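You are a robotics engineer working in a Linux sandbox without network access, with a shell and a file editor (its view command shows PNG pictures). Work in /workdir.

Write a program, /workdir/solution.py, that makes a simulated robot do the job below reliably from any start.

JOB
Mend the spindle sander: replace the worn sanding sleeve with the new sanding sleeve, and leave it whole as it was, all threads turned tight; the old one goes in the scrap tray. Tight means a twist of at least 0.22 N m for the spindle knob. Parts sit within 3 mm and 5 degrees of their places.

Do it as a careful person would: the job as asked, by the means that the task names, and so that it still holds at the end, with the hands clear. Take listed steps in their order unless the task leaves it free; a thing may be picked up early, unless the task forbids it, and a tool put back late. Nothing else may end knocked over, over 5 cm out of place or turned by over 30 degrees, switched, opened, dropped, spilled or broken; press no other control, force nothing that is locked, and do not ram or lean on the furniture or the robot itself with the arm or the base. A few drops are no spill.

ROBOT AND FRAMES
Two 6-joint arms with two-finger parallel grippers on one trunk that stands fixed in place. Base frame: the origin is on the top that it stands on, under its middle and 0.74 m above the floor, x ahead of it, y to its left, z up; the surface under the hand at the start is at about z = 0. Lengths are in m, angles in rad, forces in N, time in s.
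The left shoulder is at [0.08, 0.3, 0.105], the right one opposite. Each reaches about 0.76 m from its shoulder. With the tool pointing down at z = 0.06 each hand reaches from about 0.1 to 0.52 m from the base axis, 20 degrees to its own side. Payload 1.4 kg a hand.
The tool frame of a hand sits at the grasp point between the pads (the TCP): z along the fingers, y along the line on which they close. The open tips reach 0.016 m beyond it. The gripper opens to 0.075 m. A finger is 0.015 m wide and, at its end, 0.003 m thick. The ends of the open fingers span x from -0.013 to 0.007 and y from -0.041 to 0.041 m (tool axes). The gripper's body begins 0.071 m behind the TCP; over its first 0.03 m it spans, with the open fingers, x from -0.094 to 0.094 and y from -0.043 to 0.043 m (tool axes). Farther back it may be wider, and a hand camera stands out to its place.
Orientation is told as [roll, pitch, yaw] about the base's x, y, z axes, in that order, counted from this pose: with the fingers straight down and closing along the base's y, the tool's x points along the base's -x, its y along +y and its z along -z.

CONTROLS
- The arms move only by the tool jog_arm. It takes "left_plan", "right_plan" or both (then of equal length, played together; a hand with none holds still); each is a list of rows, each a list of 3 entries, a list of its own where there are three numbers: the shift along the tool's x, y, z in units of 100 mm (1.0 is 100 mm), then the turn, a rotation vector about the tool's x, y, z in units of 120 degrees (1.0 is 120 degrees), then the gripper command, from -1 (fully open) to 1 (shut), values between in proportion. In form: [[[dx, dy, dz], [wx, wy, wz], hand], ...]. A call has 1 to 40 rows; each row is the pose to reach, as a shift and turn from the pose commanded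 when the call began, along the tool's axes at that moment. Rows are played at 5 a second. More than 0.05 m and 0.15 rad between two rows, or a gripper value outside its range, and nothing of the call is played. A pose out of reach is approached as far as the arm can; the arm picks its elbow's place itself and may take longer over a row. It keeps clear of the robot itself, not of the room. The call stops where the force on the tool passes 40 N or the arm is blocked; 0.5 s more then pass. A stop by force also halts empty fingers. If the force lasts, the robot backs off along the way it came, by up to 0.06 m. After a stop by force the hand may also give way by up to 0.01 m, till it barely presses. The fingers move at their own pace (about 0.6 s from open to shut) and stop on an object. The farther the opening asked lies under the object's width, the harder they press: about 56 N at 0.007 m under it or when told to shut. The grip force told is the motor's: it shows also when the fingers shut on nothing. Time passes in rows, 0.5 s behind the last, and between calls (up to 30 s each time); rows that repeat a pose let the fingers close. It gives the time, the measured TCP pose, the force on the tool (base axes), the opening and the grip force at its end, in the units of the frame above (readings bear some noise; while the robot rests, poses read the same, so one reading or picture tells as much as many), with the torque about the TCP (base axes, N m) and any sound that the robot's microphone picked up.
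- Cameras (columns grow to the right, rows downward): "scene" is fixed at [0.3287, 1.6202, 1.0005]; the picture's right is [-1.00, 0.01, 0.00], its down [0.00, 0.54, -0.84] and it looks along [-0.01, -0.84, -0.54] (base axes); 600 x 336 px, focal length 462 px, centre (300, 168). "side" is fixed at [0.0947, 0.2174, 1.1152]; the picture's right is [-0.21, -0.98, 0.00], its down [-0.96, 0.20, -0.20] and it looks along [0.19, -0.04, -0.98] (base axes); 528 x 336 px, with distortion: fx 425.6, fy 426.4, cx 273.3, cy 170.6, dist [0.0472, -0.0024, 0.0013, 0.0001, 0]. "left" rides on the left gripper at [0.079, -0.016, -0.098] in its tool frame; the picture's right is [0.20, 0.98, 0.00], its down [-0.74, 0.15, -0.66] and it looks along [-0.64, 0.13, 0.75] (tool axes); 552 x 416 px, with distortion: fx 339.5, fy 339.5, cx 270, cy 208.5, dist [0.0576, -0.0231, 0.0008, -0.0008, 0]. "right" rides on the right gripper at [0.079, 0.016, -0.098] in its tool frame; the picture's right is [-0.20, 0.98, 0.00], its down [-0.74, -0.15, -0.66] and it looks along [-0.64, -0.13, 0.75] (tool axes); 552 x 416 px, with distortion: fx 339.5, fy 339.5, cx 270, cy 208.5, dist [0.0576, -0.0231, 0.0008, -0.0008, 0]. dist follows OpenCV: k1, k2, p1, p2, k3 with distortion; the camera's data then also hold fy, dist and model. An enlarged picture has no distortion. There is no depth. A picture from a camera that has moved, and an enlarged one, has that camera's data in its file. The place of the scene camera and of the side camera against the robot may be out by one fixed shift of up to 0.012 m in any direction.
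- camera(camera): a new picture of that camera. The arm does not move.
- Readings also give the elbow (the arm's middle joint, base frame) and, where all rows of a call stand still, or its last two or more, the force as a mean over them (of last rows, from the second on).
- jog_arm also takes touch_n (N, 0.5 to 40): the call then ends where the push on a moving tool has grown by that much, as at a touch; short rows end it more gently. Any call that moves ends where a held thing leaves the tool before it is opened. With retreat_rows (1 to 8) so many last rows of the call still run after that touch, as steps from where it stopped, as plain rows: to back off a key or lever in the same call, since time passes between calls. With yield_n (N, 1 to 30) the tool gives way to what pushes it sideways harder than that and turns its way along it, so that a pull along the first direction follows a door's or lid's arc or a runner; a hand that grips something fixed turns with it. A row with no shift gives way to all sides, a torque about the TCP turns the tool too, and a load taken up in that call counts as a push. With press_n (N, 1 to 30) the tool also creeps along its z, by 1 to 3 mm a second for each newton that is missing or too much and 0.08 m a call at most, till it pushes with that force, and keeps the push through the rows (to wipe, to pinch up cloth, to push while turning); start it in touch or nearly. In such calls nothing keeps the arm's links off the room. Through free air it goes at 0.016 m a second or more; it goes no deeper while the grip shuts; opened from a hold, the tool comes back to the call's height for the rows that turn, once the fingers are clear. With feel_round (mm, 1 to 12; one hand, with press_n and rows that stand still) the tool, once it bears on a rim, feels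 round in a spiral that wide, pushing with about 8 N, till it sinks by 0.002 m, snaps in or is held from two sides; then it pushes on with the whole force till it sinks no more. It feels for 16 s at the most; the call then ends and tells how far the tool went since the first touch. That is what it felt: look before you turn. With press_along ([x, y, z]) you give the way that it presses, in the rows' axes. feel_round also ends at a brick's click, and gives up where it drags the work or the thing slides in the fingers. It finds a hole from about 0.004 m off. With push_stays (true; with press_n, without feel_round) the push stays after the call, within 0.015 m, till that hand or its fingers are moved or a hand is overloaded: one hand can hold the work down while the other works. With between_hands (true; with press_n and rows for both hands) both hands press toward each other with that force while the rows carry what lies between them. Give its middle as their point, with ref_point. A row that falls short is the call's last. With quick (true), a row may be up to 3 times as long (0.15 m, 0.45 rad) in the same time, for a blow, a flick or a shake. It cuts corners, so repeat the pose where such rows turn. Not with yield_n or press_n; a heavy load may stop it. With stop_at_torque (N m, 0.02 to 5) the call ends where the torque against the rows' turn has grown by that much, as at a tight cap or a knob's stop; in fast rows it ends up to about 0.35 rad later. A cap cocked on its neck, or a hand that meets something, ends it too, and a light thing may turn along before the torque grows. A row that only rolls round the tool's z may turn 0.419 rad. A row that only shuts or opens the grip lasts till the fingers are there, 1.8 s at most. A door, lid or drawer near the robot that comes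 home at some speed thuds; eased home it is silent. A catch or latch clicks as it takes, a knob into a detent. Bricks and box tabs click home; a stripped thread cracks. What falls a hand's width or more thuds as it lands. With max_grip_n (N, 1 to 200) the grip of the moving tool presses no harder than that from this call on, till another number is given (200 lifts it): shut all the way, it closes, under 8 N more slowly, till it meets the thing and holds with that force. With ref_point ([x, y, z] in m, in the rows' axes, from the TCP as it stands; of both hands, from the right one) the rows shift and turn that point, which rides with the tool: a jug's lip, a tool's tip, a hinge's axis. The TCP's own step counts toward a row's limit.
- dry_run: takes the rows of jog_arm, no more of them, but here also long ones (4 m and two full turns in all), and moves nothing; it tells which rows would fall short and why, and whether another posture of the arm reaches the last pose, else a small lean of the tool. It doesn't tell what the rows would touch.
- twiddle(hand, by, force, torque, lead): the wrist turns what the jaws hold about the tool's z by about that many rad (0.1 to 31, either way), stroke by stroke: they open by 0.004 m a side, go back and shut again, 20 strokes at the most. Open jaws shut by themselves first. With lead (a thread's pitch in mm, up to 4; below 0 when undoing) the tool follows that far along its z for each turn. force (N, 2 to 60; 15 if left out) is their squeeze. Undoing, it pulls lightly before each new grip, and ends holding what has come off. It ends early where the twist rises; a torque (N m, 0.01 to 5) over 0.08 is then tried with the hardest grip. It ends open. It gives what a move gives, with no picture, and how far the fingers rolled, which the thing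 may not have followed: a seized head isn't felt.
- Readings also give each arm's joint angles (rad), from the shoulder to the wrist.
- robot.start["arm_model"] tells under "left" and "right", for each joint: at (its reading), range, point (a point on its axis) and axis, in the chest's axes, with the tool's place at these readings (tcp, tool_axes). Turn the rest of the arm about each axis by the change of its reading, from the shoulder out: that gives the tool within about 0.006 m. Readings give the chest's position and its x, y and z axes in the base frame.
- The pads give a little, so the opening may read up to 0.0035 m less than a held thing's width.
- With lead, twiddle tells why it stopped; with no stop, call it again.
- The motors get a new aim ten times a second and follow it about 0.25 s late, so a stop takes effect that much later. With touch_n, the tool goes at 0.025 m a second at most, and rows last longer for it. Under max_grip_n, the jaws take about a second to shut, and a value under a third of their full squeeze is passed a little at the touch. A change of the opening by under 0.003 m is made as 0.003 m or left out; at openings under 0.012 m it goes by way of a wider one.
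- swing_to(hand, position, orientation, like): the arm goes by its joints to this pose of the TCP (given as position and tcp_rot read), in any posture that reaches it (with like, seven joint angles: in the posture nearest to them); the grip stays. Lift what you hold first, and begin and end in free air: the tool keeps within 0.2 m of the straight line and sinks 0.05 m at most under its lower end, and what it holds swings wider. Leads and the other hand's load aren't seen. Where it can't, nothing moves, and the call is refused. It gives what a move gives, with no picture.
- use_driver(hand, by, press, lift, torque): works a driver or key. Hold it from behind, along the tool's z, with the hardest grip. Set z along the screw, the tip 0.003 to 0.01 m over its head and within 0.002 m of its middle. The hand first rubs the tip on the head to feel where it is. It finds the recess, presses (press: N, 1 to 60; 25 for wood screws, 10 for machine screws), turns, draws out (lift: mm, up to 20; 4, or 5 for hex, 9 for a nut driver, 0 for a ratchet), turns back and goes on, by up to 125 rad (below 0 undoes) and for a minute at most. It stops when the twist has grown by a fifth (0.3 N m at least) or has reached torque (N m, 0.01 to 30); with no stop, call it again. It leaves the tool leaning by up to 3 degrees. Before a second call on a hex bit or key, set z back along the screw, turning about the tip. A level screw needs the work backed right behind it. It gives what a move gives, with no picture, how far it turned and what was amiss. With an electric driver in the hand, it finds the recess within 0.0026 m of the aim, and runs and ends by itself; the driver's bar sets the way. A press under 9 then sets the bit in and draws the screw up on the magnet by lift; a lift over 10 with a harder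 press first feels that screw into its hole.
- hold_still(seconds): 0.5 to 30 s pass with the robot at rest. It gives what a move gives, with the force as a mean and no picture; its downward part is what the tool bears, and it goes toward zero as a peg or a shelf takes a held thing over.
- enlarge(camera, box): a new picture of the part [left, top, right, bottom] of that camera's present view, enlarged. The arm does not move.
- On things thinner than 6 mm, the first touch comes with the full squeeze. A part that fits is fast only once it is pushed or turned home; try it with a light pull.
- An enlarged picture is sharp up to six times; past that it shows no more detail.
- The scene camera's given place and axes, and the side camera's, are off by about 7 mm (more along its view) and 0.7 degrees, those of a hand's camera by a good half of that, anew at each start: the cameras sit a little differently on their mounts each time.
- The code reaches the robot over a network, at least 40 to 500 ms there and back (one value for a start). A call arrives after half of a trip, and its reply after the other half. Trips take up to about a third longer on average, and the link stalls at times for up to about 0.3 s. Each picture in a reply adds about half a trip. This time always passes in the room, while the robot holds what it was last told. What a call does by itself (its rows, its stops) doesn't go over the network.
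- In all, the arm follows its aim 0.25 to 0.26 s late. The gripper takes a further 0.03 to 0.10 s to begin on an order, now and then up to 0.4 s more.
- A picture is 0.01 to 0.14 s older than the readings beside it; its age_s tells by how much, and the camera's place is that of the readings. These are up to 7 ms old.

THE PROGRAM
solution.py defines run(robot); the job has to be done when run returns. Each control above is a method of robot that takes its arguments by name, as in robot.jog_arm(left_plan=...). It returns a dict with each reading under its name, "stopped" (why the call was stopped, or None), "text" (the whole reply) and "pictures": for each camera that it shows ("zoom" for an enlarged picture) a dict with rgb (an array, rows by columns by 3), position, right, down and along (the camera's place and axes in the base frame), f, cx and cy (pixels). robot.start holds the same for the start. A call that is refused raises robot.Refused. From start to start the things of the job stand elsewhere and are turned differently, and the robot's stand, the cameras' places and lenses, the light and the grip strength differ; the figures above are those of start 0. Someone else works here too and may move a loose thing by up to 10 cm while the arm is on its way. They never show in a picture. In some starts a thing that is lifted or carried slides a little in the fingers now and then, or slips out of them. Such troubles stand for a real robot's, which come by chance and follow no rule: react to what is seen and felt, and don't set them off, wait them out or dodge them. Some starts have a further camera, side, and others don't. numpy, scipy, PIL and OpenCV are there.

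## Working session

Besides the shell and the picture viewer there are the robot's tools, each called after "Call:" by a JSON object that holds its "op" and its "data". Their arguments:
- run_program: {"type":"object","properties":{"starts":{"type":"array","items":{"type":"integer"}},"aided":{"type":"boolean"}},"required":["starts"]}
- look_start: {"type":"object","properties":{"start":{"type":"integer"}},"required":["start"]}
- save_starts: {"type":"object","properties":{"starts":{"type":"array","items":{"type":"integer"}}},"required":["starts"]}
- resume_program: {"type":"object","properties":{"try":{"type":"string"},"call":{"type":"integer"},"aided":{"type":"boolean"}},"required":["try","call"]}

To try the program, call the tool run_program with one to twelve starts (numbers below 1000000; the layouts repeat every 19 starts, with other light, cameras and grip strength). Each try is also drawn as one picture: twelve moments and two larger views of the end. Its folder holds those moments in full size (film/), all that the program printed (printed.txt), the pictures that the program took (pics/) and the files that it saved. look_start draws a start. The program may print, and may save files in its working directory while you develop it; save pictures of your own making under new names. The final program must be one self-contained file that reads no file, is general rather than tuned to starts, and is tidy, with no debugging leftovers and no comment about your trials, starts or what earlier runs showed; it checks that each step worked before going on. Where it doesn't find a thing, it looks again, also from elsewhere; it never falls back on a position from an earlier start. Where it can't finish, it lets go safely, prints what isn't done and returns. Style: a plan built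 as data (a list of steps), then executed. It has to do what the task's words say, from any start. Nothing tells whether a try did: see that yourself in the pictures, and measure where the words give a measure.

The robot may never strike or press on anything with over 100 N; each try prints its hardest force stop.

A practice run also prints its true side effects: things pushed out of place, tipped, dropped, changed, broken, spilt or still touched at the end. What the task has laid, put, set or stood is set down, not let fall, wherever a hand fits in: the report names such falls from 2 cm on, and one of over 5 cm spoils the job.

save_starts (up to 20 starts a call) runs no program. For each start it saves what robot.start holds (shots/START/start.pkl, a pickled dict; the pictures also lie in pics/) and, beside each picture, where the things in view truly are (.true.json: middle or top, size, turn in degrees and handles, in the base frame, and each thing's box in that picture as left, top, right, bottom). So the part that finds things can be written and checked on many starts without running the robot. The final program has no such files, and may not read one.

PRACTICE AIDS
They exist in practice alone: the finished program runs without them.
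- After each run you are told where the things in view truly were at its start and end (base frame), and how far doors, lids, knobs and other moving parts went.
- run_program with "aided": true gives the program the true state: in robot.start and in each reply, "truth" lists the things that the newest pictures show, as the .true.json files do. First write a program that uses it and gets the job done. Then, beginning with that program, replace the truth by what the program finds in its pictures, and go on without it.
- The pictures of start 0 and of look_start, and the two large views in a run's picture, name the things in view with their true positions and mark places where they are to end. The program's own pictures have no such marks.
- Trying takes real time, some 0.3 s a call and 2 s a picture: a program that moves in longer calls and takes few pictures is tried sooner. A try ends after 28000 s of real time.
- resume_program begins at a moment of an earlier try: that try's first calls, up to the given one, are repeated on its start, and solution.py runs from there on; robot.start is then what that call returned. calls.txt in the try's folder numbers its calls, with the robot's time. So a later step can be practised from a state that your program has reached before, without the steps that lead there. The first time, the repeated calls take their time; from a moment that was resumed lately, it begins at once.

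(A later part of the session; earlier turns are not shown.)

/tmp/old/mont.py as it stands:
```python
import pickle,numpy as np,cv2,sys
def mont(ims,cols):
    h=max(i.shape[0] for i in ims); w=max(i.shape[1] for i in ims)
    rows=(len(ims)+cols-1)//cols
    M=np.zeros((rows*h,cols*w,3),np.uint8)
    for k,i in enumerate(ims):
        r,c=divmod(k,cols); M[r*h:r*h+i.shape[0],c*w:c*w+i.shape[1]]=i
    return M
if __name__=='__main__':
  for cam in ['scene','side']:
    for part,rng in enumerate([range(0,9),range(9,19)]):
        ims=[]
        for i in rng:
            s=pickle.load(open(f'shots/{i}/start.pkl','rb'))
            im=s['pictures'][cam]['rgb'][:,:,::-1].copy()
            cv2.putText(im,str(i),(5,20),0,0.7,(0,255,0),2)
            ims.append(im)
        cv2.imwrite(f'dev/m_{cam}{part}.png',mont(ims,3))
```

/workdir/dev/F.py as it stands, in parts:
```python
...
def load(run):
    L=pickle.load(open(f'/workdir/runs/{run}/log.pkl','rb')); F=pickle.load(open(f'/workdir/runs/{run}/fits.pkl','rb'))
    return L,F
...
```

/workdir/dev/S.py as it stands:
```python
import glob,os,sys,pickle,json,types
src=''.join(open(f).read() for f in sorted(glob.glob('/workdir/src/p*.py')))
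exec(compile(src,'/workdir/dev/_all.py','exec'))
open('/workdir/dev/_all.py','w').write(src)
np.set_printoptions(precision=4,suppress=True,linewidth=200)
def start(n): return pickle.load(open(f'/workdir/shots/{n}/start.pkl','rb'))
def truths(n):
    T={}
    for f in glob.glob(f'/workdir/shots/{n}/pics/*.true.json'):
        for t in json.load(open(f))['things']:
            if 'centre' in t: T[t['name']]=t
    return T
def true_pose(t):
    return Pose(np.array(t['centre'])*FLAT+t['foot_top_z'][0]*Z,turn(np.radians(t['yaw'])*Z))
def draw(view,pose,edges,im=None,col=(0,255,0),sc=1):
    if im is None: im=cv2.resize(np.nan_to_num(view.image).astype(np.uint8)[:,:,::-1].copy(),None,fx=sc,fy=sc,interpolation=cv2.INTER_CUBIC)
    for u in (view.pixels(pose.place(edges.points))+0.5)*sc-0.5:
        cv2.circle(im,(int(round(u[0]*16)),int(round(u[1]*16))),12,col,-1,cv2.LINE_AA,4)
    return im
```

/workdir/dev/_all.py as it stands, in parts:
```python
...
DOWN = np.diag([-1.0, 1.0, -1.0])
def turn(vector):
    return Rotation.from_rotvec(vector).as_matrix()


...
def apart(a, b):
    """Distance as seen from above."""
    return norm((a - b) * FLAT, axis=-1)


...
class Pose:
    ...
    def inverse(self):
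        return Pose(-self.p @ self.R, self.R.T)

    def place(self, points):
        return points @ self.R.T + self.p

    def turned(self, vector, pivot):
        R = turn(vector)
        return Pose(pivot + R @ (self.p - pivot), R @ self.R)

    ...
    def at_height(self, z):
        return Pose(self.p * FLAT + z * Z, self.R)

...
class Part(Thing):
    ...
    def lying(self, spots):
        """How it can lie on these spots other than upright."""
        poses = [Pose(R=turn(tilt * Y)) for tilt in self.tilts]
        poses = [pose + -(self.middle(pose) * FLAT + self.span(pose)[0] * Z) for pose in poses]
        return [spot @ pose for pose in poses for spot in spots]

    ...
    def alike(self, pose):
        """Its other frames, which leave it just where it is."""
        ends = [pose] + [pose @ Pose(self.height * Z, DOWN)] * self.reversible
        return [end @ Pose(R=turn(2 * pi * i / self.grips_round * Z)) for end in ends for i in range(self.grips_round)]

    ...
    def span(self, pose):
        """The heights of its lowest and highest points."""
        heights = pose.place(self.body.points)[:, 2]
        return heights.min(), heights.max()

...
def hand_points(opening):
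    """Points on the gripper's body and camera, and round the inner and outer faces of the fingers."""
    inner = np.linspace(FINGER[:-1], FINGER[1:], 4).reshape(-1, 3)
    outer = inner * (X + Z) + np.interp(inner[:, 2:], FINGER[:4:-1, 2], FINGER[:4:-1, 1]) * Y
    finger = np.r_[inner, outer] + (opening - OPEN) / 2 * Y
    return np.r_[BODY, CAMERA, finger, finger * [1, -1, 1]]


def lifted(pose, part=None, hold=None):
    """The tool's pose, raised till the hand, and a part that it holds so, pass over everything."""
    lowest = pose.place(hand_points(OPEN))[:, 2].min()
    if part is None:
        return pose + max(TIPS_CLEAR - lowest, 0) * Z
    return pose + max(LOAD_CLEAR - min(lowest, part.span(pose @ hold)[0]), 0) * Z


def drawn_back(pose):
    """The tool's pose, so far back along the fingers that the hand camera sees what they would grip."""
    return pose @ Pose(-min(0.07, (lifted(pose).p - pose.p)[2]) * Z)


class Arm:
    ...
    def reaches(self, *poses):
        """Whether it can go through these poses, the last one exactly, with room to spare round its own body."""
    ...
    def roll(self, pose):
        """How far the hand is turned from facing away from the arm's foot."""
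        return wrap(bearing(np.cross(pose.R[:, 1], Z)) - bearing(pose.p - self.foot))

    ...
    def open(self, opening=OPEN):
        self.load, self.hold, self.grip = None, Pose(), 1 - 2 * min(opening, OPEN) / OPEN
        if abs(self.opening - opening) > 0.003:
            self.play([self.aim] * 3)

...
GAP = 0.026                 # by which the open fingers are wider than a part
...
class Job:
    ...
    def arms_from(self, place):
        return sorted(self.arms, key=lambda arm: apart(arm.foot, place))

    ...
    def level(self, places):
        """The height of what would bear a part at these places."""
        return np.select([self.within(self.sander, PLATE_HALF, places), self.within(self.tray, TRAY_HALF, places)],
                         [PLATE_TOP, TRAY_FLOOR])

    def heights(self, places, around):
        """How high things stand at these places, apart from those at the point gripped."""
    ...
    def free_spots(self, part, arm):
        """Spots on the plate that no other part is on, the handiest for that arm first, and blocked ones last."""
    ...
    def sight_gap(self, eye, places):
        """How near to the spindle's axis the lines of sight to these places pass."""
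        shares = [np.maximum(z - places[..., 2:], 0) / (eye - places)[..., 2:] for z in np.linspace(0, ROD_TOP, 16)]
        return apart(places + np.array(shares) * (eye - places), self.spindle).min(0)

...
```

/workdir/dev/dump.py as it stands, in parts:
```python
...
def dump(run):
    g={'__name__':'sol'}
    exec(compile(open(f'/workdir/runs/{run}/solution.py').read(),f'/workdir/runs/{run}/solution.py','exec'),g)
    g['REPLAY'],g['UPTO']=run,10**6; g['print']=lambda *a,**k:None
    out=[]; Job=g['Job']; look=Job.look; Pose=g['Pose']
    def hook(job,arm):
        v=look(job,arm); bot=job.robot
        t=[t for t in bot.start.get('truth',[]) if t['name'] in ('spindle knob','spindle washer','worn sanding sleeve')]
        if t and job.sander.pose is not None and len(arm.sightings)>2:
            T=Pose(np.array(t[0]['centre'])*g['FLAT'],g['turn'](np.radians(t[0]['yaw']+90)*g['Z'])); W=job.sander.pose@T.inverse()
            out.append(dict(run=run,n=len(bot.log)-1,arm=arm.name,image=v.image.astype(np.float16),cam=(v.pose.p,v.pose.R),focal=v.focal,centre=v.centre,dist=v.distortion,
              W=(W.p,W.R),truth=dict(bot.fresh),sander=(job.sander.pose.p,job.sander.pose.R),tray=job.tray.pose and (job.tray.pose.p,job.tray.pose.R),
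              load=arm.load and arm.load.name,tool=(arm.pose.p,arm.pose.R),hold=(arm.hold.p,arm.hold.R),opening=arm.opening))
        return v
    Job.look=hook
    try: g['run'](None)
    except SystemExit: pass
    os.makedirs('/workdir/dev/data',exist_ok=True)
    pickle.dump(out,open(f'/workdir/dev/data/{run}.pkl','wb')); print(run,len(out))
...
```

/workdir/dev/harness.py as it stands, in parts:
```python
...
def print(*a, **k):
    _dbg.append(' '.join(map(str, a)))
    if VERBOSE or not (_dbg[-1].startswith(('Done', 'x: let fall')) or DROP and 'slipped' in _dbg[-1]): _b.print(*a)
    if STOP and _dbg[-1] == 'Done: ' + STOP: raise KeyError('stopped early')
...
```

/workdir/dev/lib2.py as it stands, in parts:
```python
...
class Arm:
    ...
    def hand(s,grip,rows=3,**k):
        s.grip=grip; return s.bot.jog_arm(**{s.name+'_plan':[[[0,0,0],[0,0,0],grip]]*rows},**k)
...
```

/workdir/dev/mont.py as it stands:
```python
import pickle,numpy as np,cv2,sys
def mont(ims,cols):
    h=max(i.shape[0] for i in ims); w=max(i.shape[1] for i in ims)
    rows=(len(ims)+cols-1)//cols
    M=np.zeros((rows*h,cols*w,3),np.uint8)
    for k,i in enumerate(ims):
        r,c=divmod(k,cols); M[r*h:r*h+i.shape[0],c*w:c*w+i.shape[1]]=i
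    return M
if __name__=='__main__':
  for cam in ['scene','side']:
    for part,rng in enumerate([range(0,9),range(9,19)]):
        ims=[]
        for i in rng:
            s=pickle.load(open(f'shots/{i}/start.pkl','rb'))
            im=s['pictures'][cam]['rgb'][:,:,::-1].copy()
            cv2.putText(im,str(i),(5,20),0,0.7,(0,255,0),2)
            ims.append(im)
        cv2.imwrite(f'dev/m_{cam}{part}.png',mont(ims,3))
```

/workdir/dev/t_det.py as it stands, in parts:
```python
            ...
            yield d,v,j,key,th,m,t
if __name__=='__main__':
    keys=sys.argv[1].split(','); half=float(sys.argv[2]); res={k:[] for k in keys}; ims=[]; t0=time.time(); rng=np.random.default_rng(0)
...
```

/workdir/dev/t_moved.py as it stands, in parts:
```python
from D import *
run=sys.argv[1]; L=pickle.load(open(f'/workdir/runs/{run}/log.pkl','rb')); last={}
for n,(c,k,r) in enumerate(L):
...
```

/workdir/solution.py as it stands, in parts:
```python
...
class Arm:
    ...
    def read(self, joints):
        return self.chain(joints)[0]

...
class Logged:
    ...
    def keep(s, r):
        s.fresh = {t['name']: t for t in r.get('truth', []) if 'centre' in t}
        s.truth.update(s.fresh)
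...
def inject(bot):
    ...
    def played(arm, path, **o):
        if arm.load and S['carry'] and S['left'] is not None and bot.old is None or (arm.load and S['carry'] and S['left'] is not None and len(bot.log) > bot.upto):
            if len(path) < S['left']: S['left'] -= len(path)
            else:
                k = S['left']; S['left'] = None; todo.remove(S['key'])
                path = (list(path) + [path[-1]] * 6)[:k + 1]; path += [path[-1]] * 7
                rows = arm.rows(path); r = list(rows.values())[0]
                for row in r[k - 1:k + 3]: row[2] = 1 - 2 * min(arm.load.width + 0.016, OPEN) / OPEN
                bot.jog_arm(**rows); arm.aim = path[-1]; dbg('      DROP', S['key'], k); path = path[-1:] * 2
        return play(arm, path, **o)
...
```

View /workdir/dev/v.png

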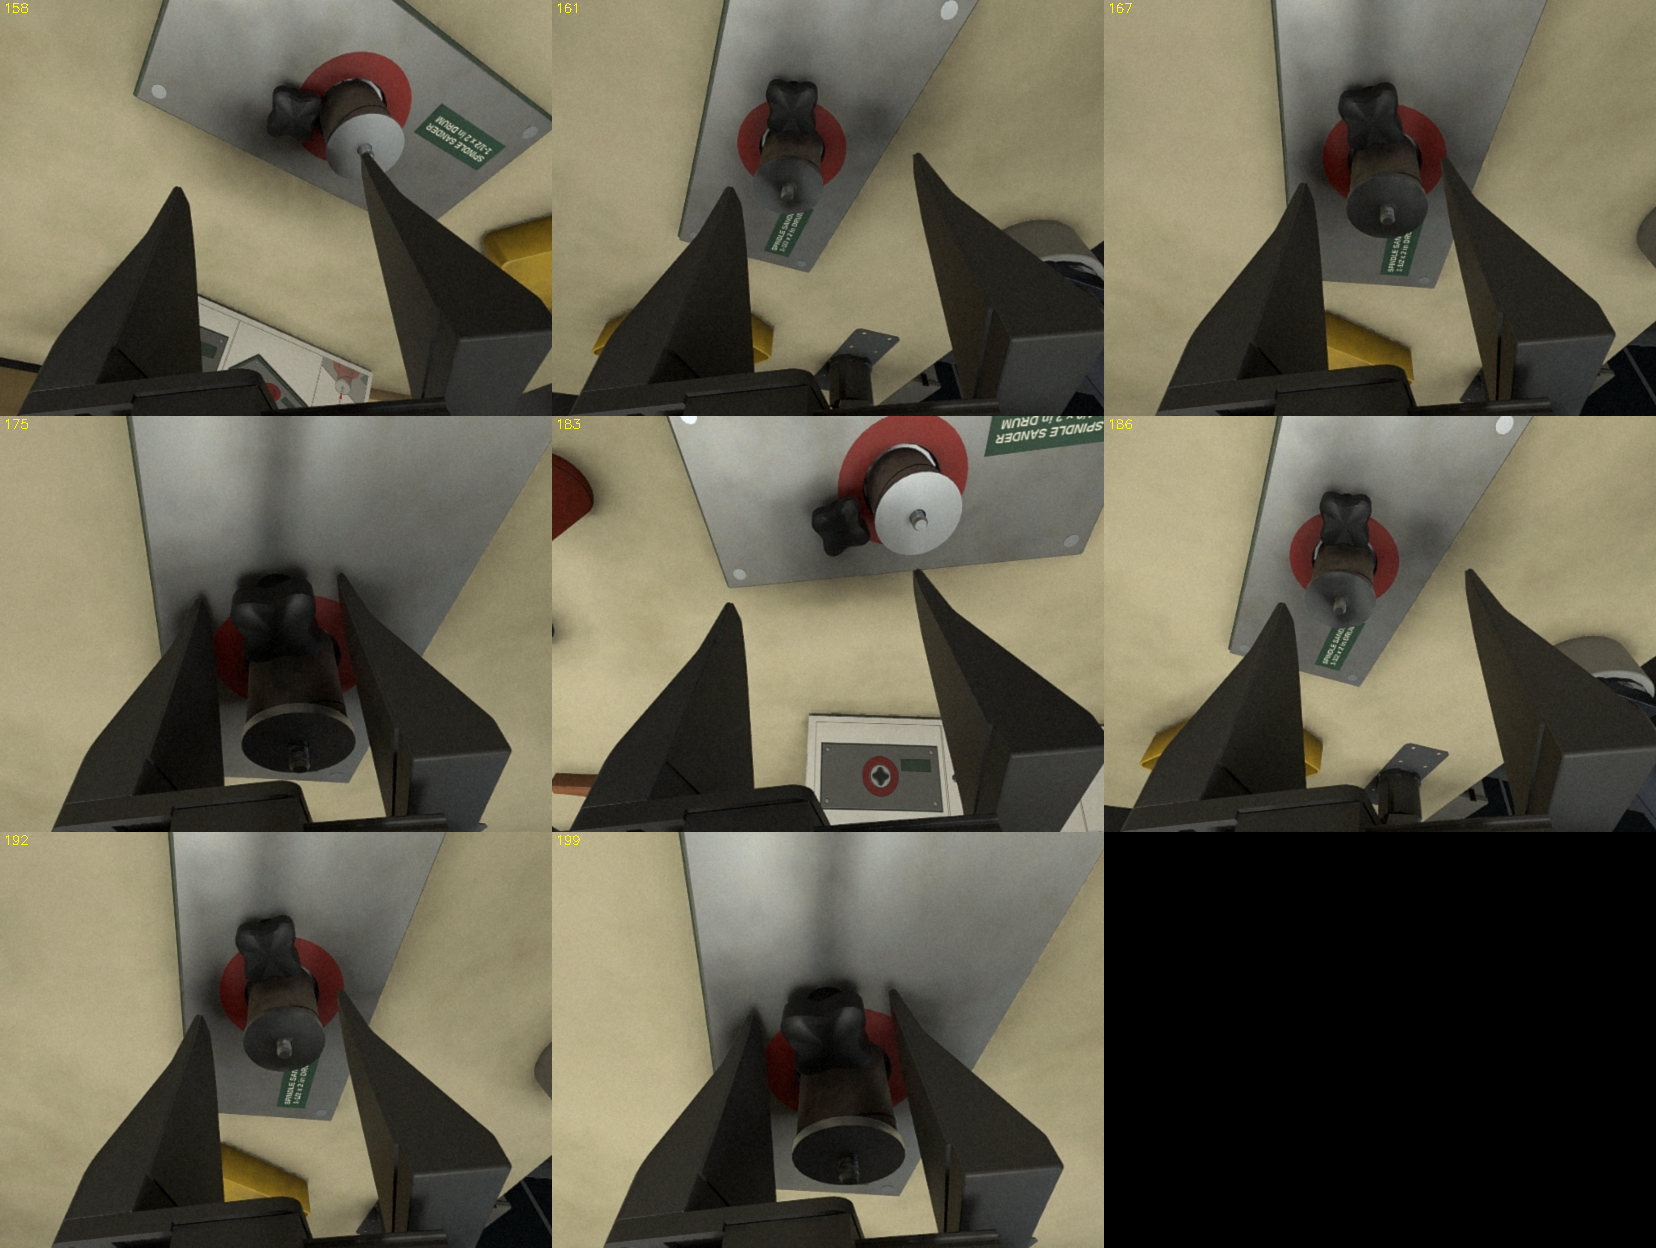

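```bash
cd /workdir/dev; export OPENBLAS_NUM_THREADS=1; cat t_lean.py; cat t_palm.py | head -30; (timeout 250 python t_plan.py knob down "[(0.303,-0.135),(0.2,-0.2)]" > a.txt 2>&1 &) ; cd /tmp/old; cat S.py | head -4; timeout 250 python t_plan.py knob down "[(0.303,-0.135),(0.2,-0.2)]"; sleep 5; cat /workdir/dev/a.txt
```

```text
from D import *
import time
class Mock:
    Refused=RuntimeError; start=start(1)
    def dry_run(s,**k): return {'text':''}
j=Job(Mock()); j.park=lambda but=None:None
part=j.washer
if os.environ.get('HOLDS'): part.holds=part.holds+eval(os.environ['HOLDS'])
for at,yaw0 in eval(sys.argv[1]):
  j.sander.pose=Pose([*at,0],turn(yaw0*Z)); j.tray.pose=Pose([0.4,at[1]+0.3,0])
  for tilt in (1.55,1.4,1.2):
    out=[]; t0=time.time()
    for yaw in np.arange(0,2*pi,pi/6):
        for p in j.parts: p.pose=None
        j.worn.pose=j.sander.pose.at_height(0.008); j.knob.pose=j.free_spots(j.knob,j.worker)[0]
        part.tilts,keep=[tilt],part.tilts; rest=part.lying([Pose()])[0]; part.tilts=keep
        part.pose=Pose(j.spindle+0.014*Z,turn(yaw*Z))@(rest+(0.0245+0.0234*np.cos(tilt))*X)
        log=[]
        def pick(arm,part,start,grip):
            back=drawn_back(start@grip); e=(back@arm.mount).p; m=part.middle(start)
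            log.append(f"{arm.name[0]}{np.degrees(np.arctan2(grip.R[0,2],-grip.R[2,2])):.0f}"+(f"[f{abs(unit(e-m)@start.R[:,2]):.1f} g{j.sight_gap(e,m)*1e3:.0f}]" if not log else ''))
        def put(arm,end): part.pose=Pose(part.middle(end)).at_height(0.014); log.append(f'({np.degrees(np.arccos(end.R[2,2])):.0f})')
        j.pick,j.put=pick,put
        try: j.fetch(part,[j.worker],[Pose(j.spindle+part.seat*Z)]); out.append(f'{np.degrees(yaw):.0f}:'+''.join(log[:2]))
        except Trouble: out.append(f'{np.degrees(yaw):.0f}:'+''.join(log)+'FAIL')
    print(at,tilt,' '.join(out),f'{time.time()-t0:.0f}s',flush=True)
from D import *
ims=[]
for n in (0,3,7):
    class R: Refused=RuntimeError; start=start(n)
    for name in ('left','right'):
        a=Arm(R,name); v=View(R.start['pictures'][name]).seen_from(a.mount)
        im=(255*(v.image/255)**0.6).astype(np.uint8)[:,:,::-1].copy()
        for P in eval(sys.argv[1]):
            q=v.pixels(np.array(P)/1000); cv2.polylines(im,[np.round(q).astype(np.int32)],False,(0,255,0),1)
        for f in fingers(OPEN): cv2.polylines(im,[np.round(v.pixels(f)).astype(np.int32)],False,(0,0,255),1)
        ims.append(im)
cv2.imwrite('v.png',np.vstack([np.hstack(ims[0:3]),np.hstack(ims[3:6])]))
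import glob,os,sys,pickle,json,types
src=''.join(open(f).read() for f in sorted(glob.glob('/workdir/dev/src_v5/p*.py')))
exec(compile(src,'/workdir/dev/_all.py','exec'))
open('/workdir/dev/_all.py','w').write(src)
(0.303, -0.135) r134>l-46>r0 r134>l-46>r0 r180>r134>r90>r46>r0 r180>r134>r90>r46>r0 2s
(0.2, -0.2) r180>r180>r134>r90>r46>r0 r180>r180>r134>r90>r46>r0 r180>r180>r134>r90>r46>r0 r180>r180>r134>r90>r46>r0 3s
(0.303, -0.135) r134>l-46>r0 r134>l-46>r0 r180>r134>r90>r46>r0 r180>r134>r90>r46>r0 2s
(0.2, -0.2) r180>r180>r134>r90>r46>r0 r180>r180>r134>r90>r46>r0 r180>r180>r134>r90>r46>r0 r180>r180>r134>r90>r46>r0 3s
```

```bash
cd /workdir/dev; export OPENBLAS_NUM_THREADS=1; python - <<'E'
import pickle,numpy as np
L=pickle.load(open('/workdir/runs/048_start102/log.pkl','rb'))
for i in list(range(346,357))+list(range(424,436))+list(range(464,478)):
    n,k,r=L[i]
    if n=='dry_run': print(i,list(k)[0],len(list(k.values())[0]),r['text'][:330].replace('\n',' | '))
    else: print(i,n)
for t in L[0][2]['truth']: print(t.get('name'),t.get('centre'),t.get('yaw'))
E
```

```text
346 camera
347 left_plan 36 left hand would fall short: row 9, 10, 11, 12, 13, 14, 15, 22, 23, 24, 25, 26, 27, 28, 29, 30, 31, 32, 33, 34, 35, 36 (row 9: the arm would meet the robot's body; short by 0.006 m and 0.0 rad; no clear posture reaches the last pose from here; it does with the tool turned by [-0.087, 0.244, -0.017] rad about the base axes)
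348 left_plan 36 every row is in reach
349 left_plan 36 left hand would fall short: row 9, 10, 11, 12, 13, 14, 15, 22, 23, 24, 25, 26, 27, 28, 29, 30, 31, 32, 33, 34, 35, 36 (row 9: the arm would meet the robot's body; short by 0.006 m and 0.0 rad; no clear posture reaches the last pose from here; it does with the tool turned by [-0.087, 0.244, -0.017] rad about the base axes)
350 left_plan 36 every row is in reach
351 jog_arm
352 left_plan 36 left hand would fall short: row 9, 10, 11, 12, 13, 14, 15, 22, 23, 24, 25, 26, 27, 28, 29, 30, 31, 32, 33, 34, 35, 36 (row 9: the arm would meet the robot's body; short by 0.006 m and 0.0 rad; no clear posture reaches the last pose from here; it does with the tool turned by [-0.087, 0.244, -0.017] rad about the base axes)
353 left_plan 36 every row is in reach
354 left_plan 36 every row is in reach
355 jog_arm
356 jog_arm
424 camera
425 left_plan 36 every row is in reach
426 left_plan 36 every row is in reach
427 left_plan 36 every row is in reach
428 left_plan 36 every row is in reach
429 jog_arm
430 jog_arm
431 left_plan 36 every row is in reach
432 left_plan 36 every row is in reach
433 left_plan 36 every row is in reach
434 jog_arm
435 jog_arm
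464 camera
465 left_plan 36 every row is in reach
466 left_plan 36 every row is in reach
467 left_plan 36 every row is in reach
468 left_plan 36 every row is in reach
469 jog_arm
470 jog_arm
471 right_plan 36 every row is in reach
472 right_plan 36 every row is in reach
473 left_plan 36 every row is in reach
474 left_plan 36 every row is in reach
475 left_plan 36 every row is in reach
476 jog_arm
477 jog_arm
new sanding sleeve [0.25, -0.136, 0.025] -152.0
spindle washer [0.27, 0.165, 0.061] -90.0
spindle knob [0.27, 0.165, 0.077] -90.0
worn sanding sleeve [0.27, 0.165, 0.033] -90.0
scrap tray None -115.0
scrap tray [0.39, 0.397, 0.02] -115.0
wide sanding sleeve [0.36, -0.175, 0.025] -90.0
spindle sander leaflet [0.664, 0.174, 0.133] -97.0
cherry shelf bracket [0.694, -0.265, 0.01] -104.0
maple shelf bracket [0.698, 0.583, 0.01] -82.0
```

```bash
cd /workdir/dev; export OPENBLAS_NUM_THREADS=1; cat > t_why3.py <<'E'
from D import *
from collections import Counter
def setup(run,sp,yaw,tray):
    class Mock:
        Refused=RuntimeError; start=pickle.load(open(f'/workdir/runs/{run}/log.pkl','rb'))[0][2]
        def dry_run(s,**k): return {'text':''}
    j=Job(Mock()); j.park=lambda but=None:None
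    j.sander.pose=Pose([*sp,0],turn(yaw*Z)); j.tray.pose=Pose([*tray[:2],0],turn(np.radians(tray[2])*Z)); return j
def why(j,arm,part,poses,grip,leeway=0):
    c=Counter(); best=None
    for pose in poses:
        tool,middle=pose@grip,part.middle(pose)
        if tool.R[2,2]>-0.5 or abs(tool.R[2,1])>0.13: continue
        if abs(arm.roll(tool))>2.2: c['roll']+=1; continue
        back=drawn_back(tool)
        if j.sight_gap((back@arm.mount).p,middle)<min(0.025,apart(middle,j.spindle)-0.002): c['hid']+=1; continue
        pts=hand_points(part.width+GAP); hand=np.concatenate([at.place(pts) for at in (tool,back)]); pts=np.r_[pts,pts]
        sunk=max(j.level(middle[None])[0]-part.span(pose)[0],0)
        d=j.heights(hand,middle)-0.005-(hand[:,2]+sunk+leeway*(pts[:,2]>-0.02))
        if d.max()>0:
            i=np.argmax(d); c['clash']+=1
            if best is None or d.max()<best[0]: best=(d.max(),pts[i]*1e3,j.heights(hand,middle)[i])
            continue
        c['ok' if arm.reaches(lifted(back),back,lifted(tool,part,grip.inverse()),tool) else 'reach']+=1
    return dict(c),(f'{best[0]*1e3:.1f} at {best[1].round()} h {best[2]:.3f}' if best and 'ok' not in c else '')
def report(j,part):
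    for arm in j.arms_from(j.spindle):
        print(' ',arm.name)
        for hold in part.holds:
            grip=part.grip(*hold); r=why(j,arm,part,part.alike(part.pose),grip)
            if r[0]: print('    ',np.round(hold,3),r)
            if 'ok' in r[0]:
                for rest in [Pose()]+part.lying([Pose()]):
                    for sp in j.free_spots(part,arm):
                        if apart(sp.p,part.middle(part.pose))<0.02: continue
                        ps=[(sp@rest).turned(y*Z,part.middle(sp@rest)) for y in np.arange(24)*pi/12]
                        w=why(j,arm,part,ps,grip,part.leeway)
                        if w[0]: print('          end',round(np.degrees(np.arccos(rest.R[2,2]))),sp.p[:2].round(3),w)
if __name__=='__main__':
    j=setup('048_start102',(0.270,0.182),0,(0.39,0.414,-115)); j.new.pose=j.sander.pose.at_height(0.008); j.washer.pose=j.sander.pose.at_height(0.059); j.worn.pose=Pose([0.383,0.414,0.004])
    for at,yaw in (((0.301,0.283),148),((0.2394,0.0816),104)):
        j.knob.pose=Pose([*at,0.0435],turn(np.radians(yaw)*Z)@DOWN); print(at); report(j,j.knob)
    print('== 101'); j=setup('048_start101',(0.2712,-0.1329),0,(0.4,0.2,0)); j.worn.pose=j.sander.pose.at_height(0.008); j.washer.pose=j.sander.pose.at_height(0.059)
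    j.knob.pose=Pose([0.2892,-0.1877,0.014],turn(np.radians(29)*Z)); report(j,j.knob)
E
python t_why3.py
```

```text
(0.301, 0.283)
  left
     [0.022 2.342 0.007] ({'roll': 1, 'clash': 2, 'reach': 1}, '35.8 at [-94.  55. -57.] h 0.040')
     [ 0.022 -2.342  0.007] ({'roll': 1, 'hid': 1, 'ok': 1, 'reach': 1}, '')
          end 180 [0.237 0.082] ({'clash': 14, 'roll': 8, 'hid': 2}, '0.9 at [ 7. 31. 15.] h 0.014')
          end 180 [0.303 0.082] ({'clash': 15, 'roll': 7, 'hid': 2}, '0.9 at [ 7. 31. 15.] h 0.014')
          end 180 [0.237 0.282] ({'clash': 14, 'hid': 2, 'roll': 8}, '0.9 at [ 7. 31. 15.] h 0.014')
     [0.022 3.142 0.007] ({'roll': 1, 'ok': 3}, '')
          end 180 [0.237 0.082] ({'ok': 16, 'reach': 1, 'roll': 7}, '')
          end 180 [0.303 0.082] ({'ok': 17, 'roll': 7}, '')
          end 180 [0.237 0.282] ({'ok': 13, 'clash': 4, 'roll': 7}, '')
  right
     [0.022 2.342 0.007] ({'reach': 2, 'clash': 1, 'roll': 1}, '35.8 at [-94.  55. -57.] h 0.040')
     [ 0.022 -2.342  0.007] ({'reach': 2, 'clash': 1, 'roll': 1}, '55.3 at [ 80. -27. -71.] h 0.079')
     [0.022 3.142 0.007] ({'reach': 3, 'roll': 1}, '')
(0.2394, 0.0816)
  left
     [0.022 2.342 0.007] ({'roll': 1, 'clash': 1, 'reach': 1, 'ok': 1}, '')
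          end 90 [0.303 0.282] ({'ok': 7, 'clash': 6, 'hid': 2, 'reach': 2, 'roll': 7}, '')
          end 90 [0.303 0.082] ({'ok': 6, 'reach': 6, 'roll': 7, 'clash': 3, 'hid': 2}, '')
          end 90 [0.237 0.282] ({'ok': 8, 'reach': 3, 'clash': 4, 'hid': 2, 'roll': 7}, '')
          end 180 [0.303 0.282] ({'clash': 15, 'roll': 7, 'reach': 2}, '7.2 at [-79. -47. -49.] h 0.014')
          end 180 [0.303 0.082] ({'reach': 10, 'clash': 7, 'roll': 7}, '7.2 at [-79.  47. -49.] h 0.014')
          end 180 [0.237 0.282] ({'clash': 14, 'reach': 2, 'ok': 1, 'roll': 7}, '')
     [ 0.022 -2.342  0.007] ({'roll': 1, 'ok': 1, 'clash': 1, 'reach': 1}, '')
          end 180 [0.303 0.282] ({'clash': 15, 'hid': 2, 'roll': 7}, '0.9 at [ 7. 31. 15.] h 0.014')
          end 180 [0.303 0.082] ({'clash': 15, 'roll': 7, 'hid': 2}, '0.9 at [ 7. 31. 15.] h 0.014')
          end 180 [0.237 0.282] ({'clash': 14, 'hid': 2, 'roll': 8}, '0.9 at [ 7. 31. 15.] h 0.014')
     [0.022 3.142 0.007] ({'roll': 1, 'ok': 3}, '')
          end 180 [0.303 0.282] ({'ok': 17, 'roll': 7}, '')
          end 180 [0.303 0.082] ({'ok': 15, 'roll': 7, 'clash': 2}, '')
          end 180 [0.237 0.282] ({'ok': 17, 'roll': 7}, '')
  right
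     [0.022 2.342 0.007] ({'clash': 2, 'roll': 2}, '9.8 at [-94.  55. -57.] h 0.014')
     [ 0.022 -2.342  0.007] ({'ok': 2, 'roll': 2}, '')
          end 180 [0.303 0.082] ({'clash': 16, 'roll': 7, 'hid': 1}, '0.9 at [ 7. 31. 15.] h 0.014')
          end 180 [0.237 0.282] ({'clash': 15, 'hid': 2, 'roll': 7}, '0.9 at [ 7. 31. 15.] h 0.014')
          end 180 [0.303 0.282] ({'clash': 14, 'hid': 2, 'roll': 8}, '0.9 at [ 7. 31. 15.] h 0.014')
     [0.022 3.142 0.007] ({'reach': 1, 'ok': 1, 'roll': 2}, '')
          end 180 [0.303 0.082] ({'reach': 11, 'clash': 2, 'ok': 4, 'roll': 7}, '')
          end 180 [0.237 0.282] ({'reach': 17, 'roll': 7}, '')
          end 180 [0.303 0.282] ({'reach': 16, 'roll': 8}, '')
== 101
  right
     [0.022 0.    0.   ] ({'clash': 2, 'roll': 1, 'ok': 1}, '')
          end 0 [ 0.304 -0.233] ({'clash': 7, 'ok': 10, 'roll': 7}, '')
          end 0 [ 0.238 -0.033] ({'ok': 16, 'reach': 1, 'roll': 7}, '')
          end 0 [ 0.304 -0.033] ({'ok': 17, 'roll': 7}, '')
          end 0 [ 0.238 -0.233] ({'ok': 17, 'roll': 7}, '')
     [0.022 0.2   0.   ] ({'clash': 1, 'ok': 2, 'roll': 1}, '')
          end 0 [ 0.304 -0.233] ({'clash': 7, 'ok': 8, 'reach': 2, 'roll': 7}, '')
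          end 0 [ 0.238 -0.033] ({'ok': 16, 'reach': 1, 'roll': 7}, '')
          end 0 [ 0.304 -0.033] ({'ok': 15, 'reach': 2, 'roll': 7}, '')
          end 0 [ 0.238 -0.233] ({'ok': 16, 'roll': 7, 'reach': 1}, '')
          end 64 [ 0.304 -0.233] ({'clash': 17, 'roll': 7}, '3.6 at [-94.  55. -57.] h 0.000')
          end 64 [ 0.238 -0.033] ({'clash': 17, 'roll': 7}, '3.6 at [-94.  55. -57.] h 0.000')
          end 64 [ 0.304 -0.033] ({'clash': 17, 'roll': 7}, '3.6 at [-94.  55. -57.] h 0.000')
          end 64 [ 0.238 -0.233] ({'clash': 17, 'roll': 7}, '3.6 at [-94.  55. -57.] h 0.000')
     [0.022 0.4   0.   ] ({'clash': 1, 'ok': 1, 'roll': 1, 'hid': 1}, '')
          end 0 [ 0.304 -0.233] ({'clash': 9, 'ok': 6, 'reach': 2, 'roll': 7}, '')
          end 0 [ 0.238 -0.033] ({'ok': 12, 'clash': 3, 'reach': 2, 'roll': 7}, '')
          end 0 [ 0.304 -0.033] ({'ok': 11, 'clash': 3, 'reach': 3, 'roll': 7}, '')
          end 0 [ 0.238 -0.233] ({'ok': 14, 'reach': 1, 'roll': 7, 'clash': 2}, '')
          end 64 [ 0.304 -0.233] ({'clash': 11, 'roll': 7, 'ok': 3, 'reach': 3}, '')
          end 64 [ 0.238 -0.033] ({'reach': 11, 'ok': 3, 'roll': 7, 'clash': 3}, '')
          end 64 [ 0.304 -0.033] ({'reach': 13, 'ok': 3, 'roll': 7, 'clash': 1}, '')
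          end 64 [ 0.238 -0.233] ({'clash': 9, 'ok': 4, 'roll': 7, 'reach': 4}, '')
     [ 0.022 -0.3    0.   ] ({'clash': 2, 'roll': 1, 'ok': 1}, '')
          end 0 [ 0.304 -0.233] ({'clash': 11, 'ok': 6, 'roll': 7}, '')
          end 0 [ 0.238 -0.033] ({'reach': 8, 'ok': 6, 'roll': 7, 'clash': 3}, '')
          end 0 [ 0.304 -0.033] ({'reach': 9, 'ok': 7, 'roll': 7, 'clash': 1}, '')
          end 0 [ 0.238 -0.233] ({'clash': 7, 'ok': 10, 'roll': 7}, '')
     [0.022 0.8   0.007] ({'clash': 1, 'reach': 1, 'roll': 1, 'hid': 1}, '39.6 at [ 7. 31. 15.] h 0.069')
     [ 0.022 -0.8    0.007] ({'clash': 2, 'roll': 1, 'reach': 1}, '35.1 at [-38. -30. -22.] h 0.069')
     [0.022 0.7   0.007] ({'clash': 1, 'reach': 1, 'roll': 1, 'hid': 1}, '39.6 at [ 7. 31. 15.] h 0.069')
     [ 0.022 -0.7    0.007] ({'clash': 2, 'roll': 1, 'reach': 1}, '30.4 at [-38. -30. -22.] h 0.069')
  left
     [0.022 0.    0.   ] ({'clash': 2, 'roll': 1, 'reach': 1}, '43.1 at [ 3. 31. 15.] h 0.069')
     [0.022 0.2   0.   ] ({'clash': 2, 'roll': 1, 'reach': 1}, '44.2 at [ 7. 31. 15.] h 0.069')
     [0.022 0.4   0.   ] ({'clash': 2, 'roll': 1, 'hid': 1}, '45.1 at [ 7. 31. 15.] h 0.069')
     [ 0.022 -0.3    0.   ] ({'clash': 2, 'roll': 1, 'reach': 1}, '43.5 at [-4. 31. 15.] h 0.069')
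     [0.022 0.8   0.007] ({'clash': 2, 'roll': 1, 'hid': 1}, '39.6 at [ 7. 31. 15.] h 0.069')
     [ 0.022 -0.8    0.007] ({'clash': 2, 'roll': 1, 'reach': 1}, '36.9 at [-4. 31. 15.] h 0.069')
     [0.022 0.7   0.007] ({'clash': 2, 'roll': 1, 'hid': 1}, '39.6 at [ 7. 31. 15.] h 0.069')
     [ 0.022 -0.7    0.007] ({'clash': 2, 'roll': 1, 'reach': 1}, '37.2 at [-4. 31. 15.] h 0.069')
```

```bash
cd /workdir/dev; export OPENBLAS_NUM_THREADS=1; cat > t_state.py <<'E'
# replays a run offline with its own program up to a call, and pickles the job's state
import sys,pickle,numpy as np
run,upto=sys.argv[1],int(sys.argv[2])
src=open(f'/workdir/runs/{run}/solution.py').read()
G={'__name__':'sol'}; exec(compile(src,'sol','exec'),G)
G['REPLAY'],G['UPTO']=run,upto
class B:
    pass
L=G['Logged']; keep={}
init=L.__init__
def i2(s,*a,**k): init(s,*a,**k); keep['bot']=s
L.__init__=i2
if G['DROP']:
    src2=src.replace("if arm.load and S['carry'] and S['left'] is not None and bot.old is None or (arm.load and S['carry'] and S['left'] is not None and len(bot.log) > bot.upto):","if arm.load and S['carry'] and S['left'] is not None:")
    G={'__name__':'sol'}; exec(compile(src2,'sol','exec'),G); G['REPLAY'],G['UPTO']=run,upto
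    L=G['Logged']; init=L.__init__; L.__init__=i2
try: G['run'](None)
except SystemExit: pass
j=keep['bot'].job
P=lambda p:None if p is None else (p.p,p.R)
pickle.dump(dict(run=run,poses={k:P(getattr(j,k).pose) for k in ('sander','tray','new','worn','washer','knob')},arms=[dict(errors=a.errors,trim=a.trim,aim=a.aim,joints=a.joints) for a in j.arms],blocked=getattr(j,'blocked',[])),open(f'/tmp/state_{run}_{upto}.pkl','wb'))
print({k:getattr(j,k).pose and (getattr(j,k).pose.p.round(4),np.round(np.degrees(G['bearing'](getattr(j,k).pose.R[:,0])))) for k in ('sander','tray','new','worn','washer','knob')})
E
python t_state.py 048_start101 170 > a.txt 2>&1 & python t_state.py 048_start102 464 | tail -1; wait; tail -2 a.txt; python t_state.py 048_start104 161 | tail -1
```

```text
{'sander': (array([0.2701, 0.1823, 0.    ]), np.float64(1.0)), 'tray': (array([0.3819, 0.4151, 0.0038]), np.float64(66.0)), 'new': (array([0.2701, 0.1828, 0.0077]), np.float64(-37.0)), 'worn': (array([0.3796, 0.4154, 0.0035]), np.float64(15.0)), 'washer': (array([0.2702, 0.1818, 0.0586]), np.float64(-30.0)), 'knob': (array([0.2384, 0.0818, 0.0438]), np.float64(150.0))}
calls 171 pictures 35 cpu 18
{'sander': (array([ 0.2714, -0.1336,  0.    ]), np.float64(3.0)), 'tray': (array([0.1991, 0.2108, 0.0072]), np.float64(105.0)), 'new': (array([ 0.2949, -0.3534, -0.0009]), np.float64(-13.0)), 'worn': (array([ 0.2714, -0.1336,  0.008 ]), np.float64(3.0)), 'washer': (array([ 0.2714, -0.1336,  0.059 ]), np.float64(3.0)), 'knob': (array([ 0.2893, -0.1883,  0.0152]), np.float64(77.0))}
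{'sander': (array([ 0.2804, -0.0243,  0.    ]), np.float64(4.0)), 'tray': (array([0.2876, 0.2877, 0.0033]), np.float64(59.0)), 'new': (array([ 0.2622, -0.2619, -0.0016]), np.float64(-13.0)), 'worn': (array([ 0.2804, -0.0243,  0.008 ]), np.float64(4.0)), 'washer': (array([ 0.2804, -0.0243,  0.059 ]), np.float64(4.0)), 'knob': (array([ 0.2969, -0.0662,  0.0151]), np.float64(22.0))}
```

```bash
cd /workdir/dev; export OPENBLAS_NUM_THREADS=1; python - <<'E'
s=open('t_why3.py').read()
s=s[:s.index("if __name__")]+'''def load(name):
    S=pickle.load(open(f'/tmp/state_{name}.pkl','rb')); j=setup(S['run'],(0,0),0,(0,0,0))
    for k,p in S['poses'].items(): getattr(j,k).pose=p and Pose(*p)
    for a,d in zip(j.arms,S['arms']): a.__dict__.update(d)
    return j
if __name__=='__main__':
    for name in sys.argv[1:]:
        j=load(name); print('==',name,[a.foot for a in j.arms]); report(j,j.knob)
'''
open('t_why3.py','w').write(s)
E
python t_why3.py 048_start101_170 048_start102_464 048_start104_161 | cut -c1-150 | grep -v "end 0 \|end 64"
```

```text
== 048_start101_170 [array([0.052 , 0.2917, 0.    ]), array([ 0.0697, -0.3081,  0.    ])]
  right
     [0.022 0.    0.   ] ({'clash': 2, 'roll': 2}, '16.3 at [-27.  36. -11.] h 0.069')
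     [0.022 0.2   0.   ] ({'clash': 2, 'roll': 2}, '11.2 at [-27.  36. -11.] h 0.069')
     [0.022 0.4   0.   ] ({'clash': 2, 'roll': 2}, '6.7 at [-27.  36. -11.] h 0.069')
     [ 0.022 -0.3    0.   ] ({'clash': 2, 'roll': 2}, '26.6 at [-38.  30. -22.] h 0.079')
     [0.022 0.8   0.007] ({'clash': 2, 'roll': 2}, '19.4 at [100. -30. -88.] h 0.056')
     [ 0.022 -0.8    0.007] ({'clash': 2, 'roll': 2}, '31.0 at [ 3. 31. 15.] h 0.069')
     [0.022 0.7   0.007] ({'clash': 2, 'roll': 2}, '5.6 at [100. -30. -88.] h 0.056')
     [ 0.022 -0.7    0.007] ({'clash': 2, 'roll': 2}, '31.7 at [ 3. 31. 15.] h 0.069')
  left
     [0.022 0.    0.   ] ({'roll': 2, 'reach': 1, 'clash': 1}, '42.4 at [ 7. 31. 15.] h 0.069')
     [0.022 0.2   0.   ] ({'roll': 2, 'reach': 1, 'clash': 1}, '34.5 at [ 7. 33.  6.] h 0.069')
     [0.022 0.4   0.   ] ({'roll': 2, 'reach': 1, 'clash': 1}, '27.1 at [ 7. 34. -3.] h 0.069')
     [ 0.022 -0.3    0.   ] ({'roll': 2, 'reach': 1, 'clash': 1}, '40.4 at [ 3. 31. 15.] h 0.069')
     [0.022 0.8   0.007] ({'roll': 2, 'clash': 2}, '9.0 at [  7. -42. -27.] h 0.069')
     [ 0.022 -0.8    0.007] ({'roll': 2, 'reach': 1, 'clash': 1}, '31.0 at [ 3. 31. 15.] h 0.069')
     [0.022 0.7   0.007] ({'roll': 2, 'clash': 2}, '6.1 at [  7. -42. -27.] h 0.069')
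     [ 0.022 -0.7    0.007] ({'roll': 2, 'reach': 1, 'clash': 1}, '31.7 at [ 3. 31. 15.] h 0.069')
== 048_start102_464 [array([0.0448, 0.316 , 0.    ]), array([ 0.0662, -0.2865,  0.    ])]
  left
     [0.022 2.342 0.007] ({'reach': 2, 'roll': 1, 'clash': 1}, '58.5 at [-79.  47. -49.] h 0.069')
     [ 0.022 -2.342  0.007] ({'ok': 1, 'hid': 1, 'roll': 1, 'reach': 1}, '')
          end 180 [0.301 0.283] ({'clash': 14, 'hid': 2, 'roll': 8}, '0.9 at [ 7. 31. 15.] h 0.014')
          end 180 [0.305 0.083] ({'clash': 16, 'roll': 7, 'hid': 1}, '0.9 at [ 7. 31. 15.] h 0.014')
          end 180 [0.235 0.282] ({'clash': 16, 'hid': 1, 'roll': 7}, '0.9 at [ 7. 31. 15.] h 0.014')
     [0.022 3.142 0.007] ({'ok': 3, 'roll': 1}, '')
          end 180 [0.301 0.283] ({'ok': 16, 'roll': 8}, '')
          end 180 [0.305 0.083] ({'ok': 15, 'roll': 7, 'clash': 2}, '')
          end 180 [0.235 0.282] ({'ok': 17, 'roll': 7}, '')
  right
     [0.022 2.342 0.007] ({'reach': 2, 'roll': 1, 'clash': 1}, '58.5 at [-79.  47. -49.] h 0.069')
     [ 0.022 -2.342  0.007] ({'reach': 2, 'roll': 1, 'ok': 1}, '')
          end 180 [0.305 0.083] ({'clash': 16, 'roll': 7, 'hid': 1}, '0.9 at [ 7. 31. 15.] h 0.014')
          end 180 [0.235 0.282] ({'clash': 15, 'hid': 2, 'roll': 7}, '0.9 at [ 7. 31. 15.] h 0.014')
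          end 180 [0.301 0.283] ({'clash': 14, 'hid': 2, 'roll': 8}, '0.9 at [ 7. 31. 15.] h 0.014')
     [0.022 3.142 0.007] ({'ok': 3, 'roll': 1}, '')
          end 180 [0.305 0.083] ({'reach': 10, 'clash': 2, 'ok': 5, 'roll': 7}, '')
          end 180 [0.235 0.282] ({'reach': 17, 'roll': 7}, '')
          end 180 [0.301 0.283] ({'reach': 16, 'roll': 8}, '')
== 048_start104_161 [array([0.0417, 0.2956, 0.    ]), array([ 0.0878, -0.3044,  0.    ])]
  right
     [0.022 0.    0.   ] ({'clash': 1, 'ok': 1, 'roll': 1, 'hid': 1}, '')
     [0.022 0.2   0.   ] ({'clash': 1, 'ok': 1, 'roll': 1, 'hid': 1}, '')
     [0.022 0.4   0.   ] ({'clash': 1, 'ok': 1, 'roll': 1, 'hid': 1}, '')
     [ 0.022 -0.3    0.   ] ({'clash': 1, 'ok': 2, 'roll': 1}, '')
     [0.022 0.8   0.007] ({'clash': 1, 'ok': 1, 'roll': 1, 'hid': 1}, '')
          end 90 [ 0.32  -0.122] ({'reach': 5, 'clash': 10, 'roll': 7, 'ok': 2}, '')
          end 90 [ 0.254 -0.126] ({'clash': 11, 'reach': 4, 'ok': 2, 'roll': 7}, '')
          end 90 [0.241 0.073] ({'reach': 8, 'clash': 7, 'ok': 2, 'roll': 7}, '')
          end 90 [0.307 0.078] ({'reach': 8, 'clash': 6, 'ok': 3, 'roll': 7}, '')
     [ 0.022 -0.8    0.007] ({'clash': 1, 'reach': 1, 'roll': 1, 'ok': 1}, '')
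     [0.022 0.7   0.007] ({'clash': 1, 'ok': 1, 'roll': 1, 'hid': 1}, '')
          end 90 [ 0.32  -0.122] ({'reach': 6, 'clash': 11, 'roll': 6, 'ok': 1}, '')
          end 90 [ 0.254 -0.126] ({'clash': 12, 'reach': 4, 'ok': 1, 'roll': 7}, '')
          end 90 [0.241 0.073] ({'clash': 9, 'reach': 6, 'ok': 2, 'roll': 7}, '')
          end 90 [0.307 0.078] ({'reach': 8, 'clash': 7, 'ok': 2, 'roll': 7}, '')
     [ 0.022 -0.7    0.007] ({'clash': 1, 'reach': 1, 'roll': 1, 'ok': 1}, '')
  left
     [0.022 0.    0.   ] ({'clash': 2, 'roll': 1, 'reach': 1}, '42.5 at [ 7. 31. 15.] h 0.069')
     [0.022 0.2   0.   ] ({'clash': 2, 'roll': 1, 'hid': 1}, '43.6 at [ 7. 31. 15.] h 0.069')
     [0.022 0.4   0.   ] ({'clash': 2, 'roll': 1, 'hid': 1}, '44.1 at [ 7. 31. 15.] h 0.069')
     [ 0.022 -0.3    0.   ] ({'clash': 2, 'roll': 1, 'reach': 1}, '42.5 at [-4. 31. 15.] h 0.069')
     [0.022 0.8   0.007] ({'clash': 2, 'roll': 1, 'hid': 1}, '38.6 at [  7. -31.  15.] h 0.069')
     [ 0.022 -0.8    0.007] ({'clash': 2, 'roll': 1, 'reach': 1}, '35.9 at [-4. 31. 15.] h 0.069')
     [0.022 0.7   0.007] ({'clash': 2, 'roll': 1, 'hid': 1}, '38.6 at [ 7. 31. 15.] h 0.069')
     [ 0.022 -0.7    0.007] ({'clash': 2, 'roll': 1, 'reach': 1}, '36.2 at [-4. 31. 15.] h 0.069')
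```

```bash
cd /workdir/runs; for d in 0*_start*; do if [ -f $d/printed.txt ] && ! grep -q "^drops\|EXP" $d/printed.txt 2>/dev/null; then if grep -q "put the knob back\|tighten" $d/printed.txt || [ $(grep -c . $d/printed.txt) -gt 0 ]; then echo "$d $(grep -h 'slipped\|askew\|not where' $d/printed.txt $d/debug.txt 2>/dev/null | sort -u | tr '\n' ';' | cut -c1-200)"; fi; fi; done > /tmp/nat.txt; wc -l /tmp/nat.txt; grep -c . /tmp/nat.txt; grep "slipped\|askew" /tmp/nat.txt; cut -d_ -f1 /tmp/nat.txt | uniq -c | tr '\n' ' '
```

```text
136 /tmp/nat.txt
136
022_start14 put the washer back: the washer is not where it should be;put the washer back: the washer slipped out of the fingers;
022_start15 put the washer back: the washer is not where it should be;put the washer back: the washer slipped out of the fingers;
026_start14 lay the washer aside: the washer slipped out of the fingers;put the washer back: the washer lies askew in the fingers;
027_start1 lay the washer aside: the washer slipped out of the fingers;
028_start0 put the washer back: the washer slipped out of the fingers;
028_start15 lay the washer aside: the washer slipped out of the fingers;
028_start6 put the washer back: the washer slipped out of the fingers;
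030_start15 the washer slipped out of the fingers;
032_start26 lay the knob aside: the knob is not where it should be;lay the knob aside: the knob slipped out of the fingers;
033_start26 lay the knob aside: the knob slipped out of the fingers;
034_start26 lay the knob aside: the knob is not where it should be;lay the knob aside: the knob slipped out of the fingers;
036_start1009 lay the washer aside: the washer slipped out of the fingers;
039_start201 lay the washer aside: the washer slipped out of the fingers;tighten the knob: the knob slipped out of the fingers;
039_start221 lay the washer aside: the washer slipped out of the fingers;
040_start1 put the new sleeve on the drum: the new sleeve is not where it should be;put the washer back: the washer slipped out of the fingers;
041_start2004 lay the washer aside: the washer slipped out of the fingers;put the new sleeve on the drum: the new sleeve is not where it should be;
042_start3016 lay the washer aside: the washer slipped out of the fingers;put the washer back: the washer is not where it should be;put the washer back: the washer slipped out of the fingers;
      1 002       1 003       3 004       1 007       1 008       1 009       1 010       1 011       1 012       1 013       1 014       1 015       1 016       1 017       1 018       1 019       1 020       4 021      12 022       3 023      12 025       2 026       3 027      12 028       1 029       1 030       1 032       1 033       1 034      12 036       3 037       1 038      12 039      12 040      12 041      12 042 
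```

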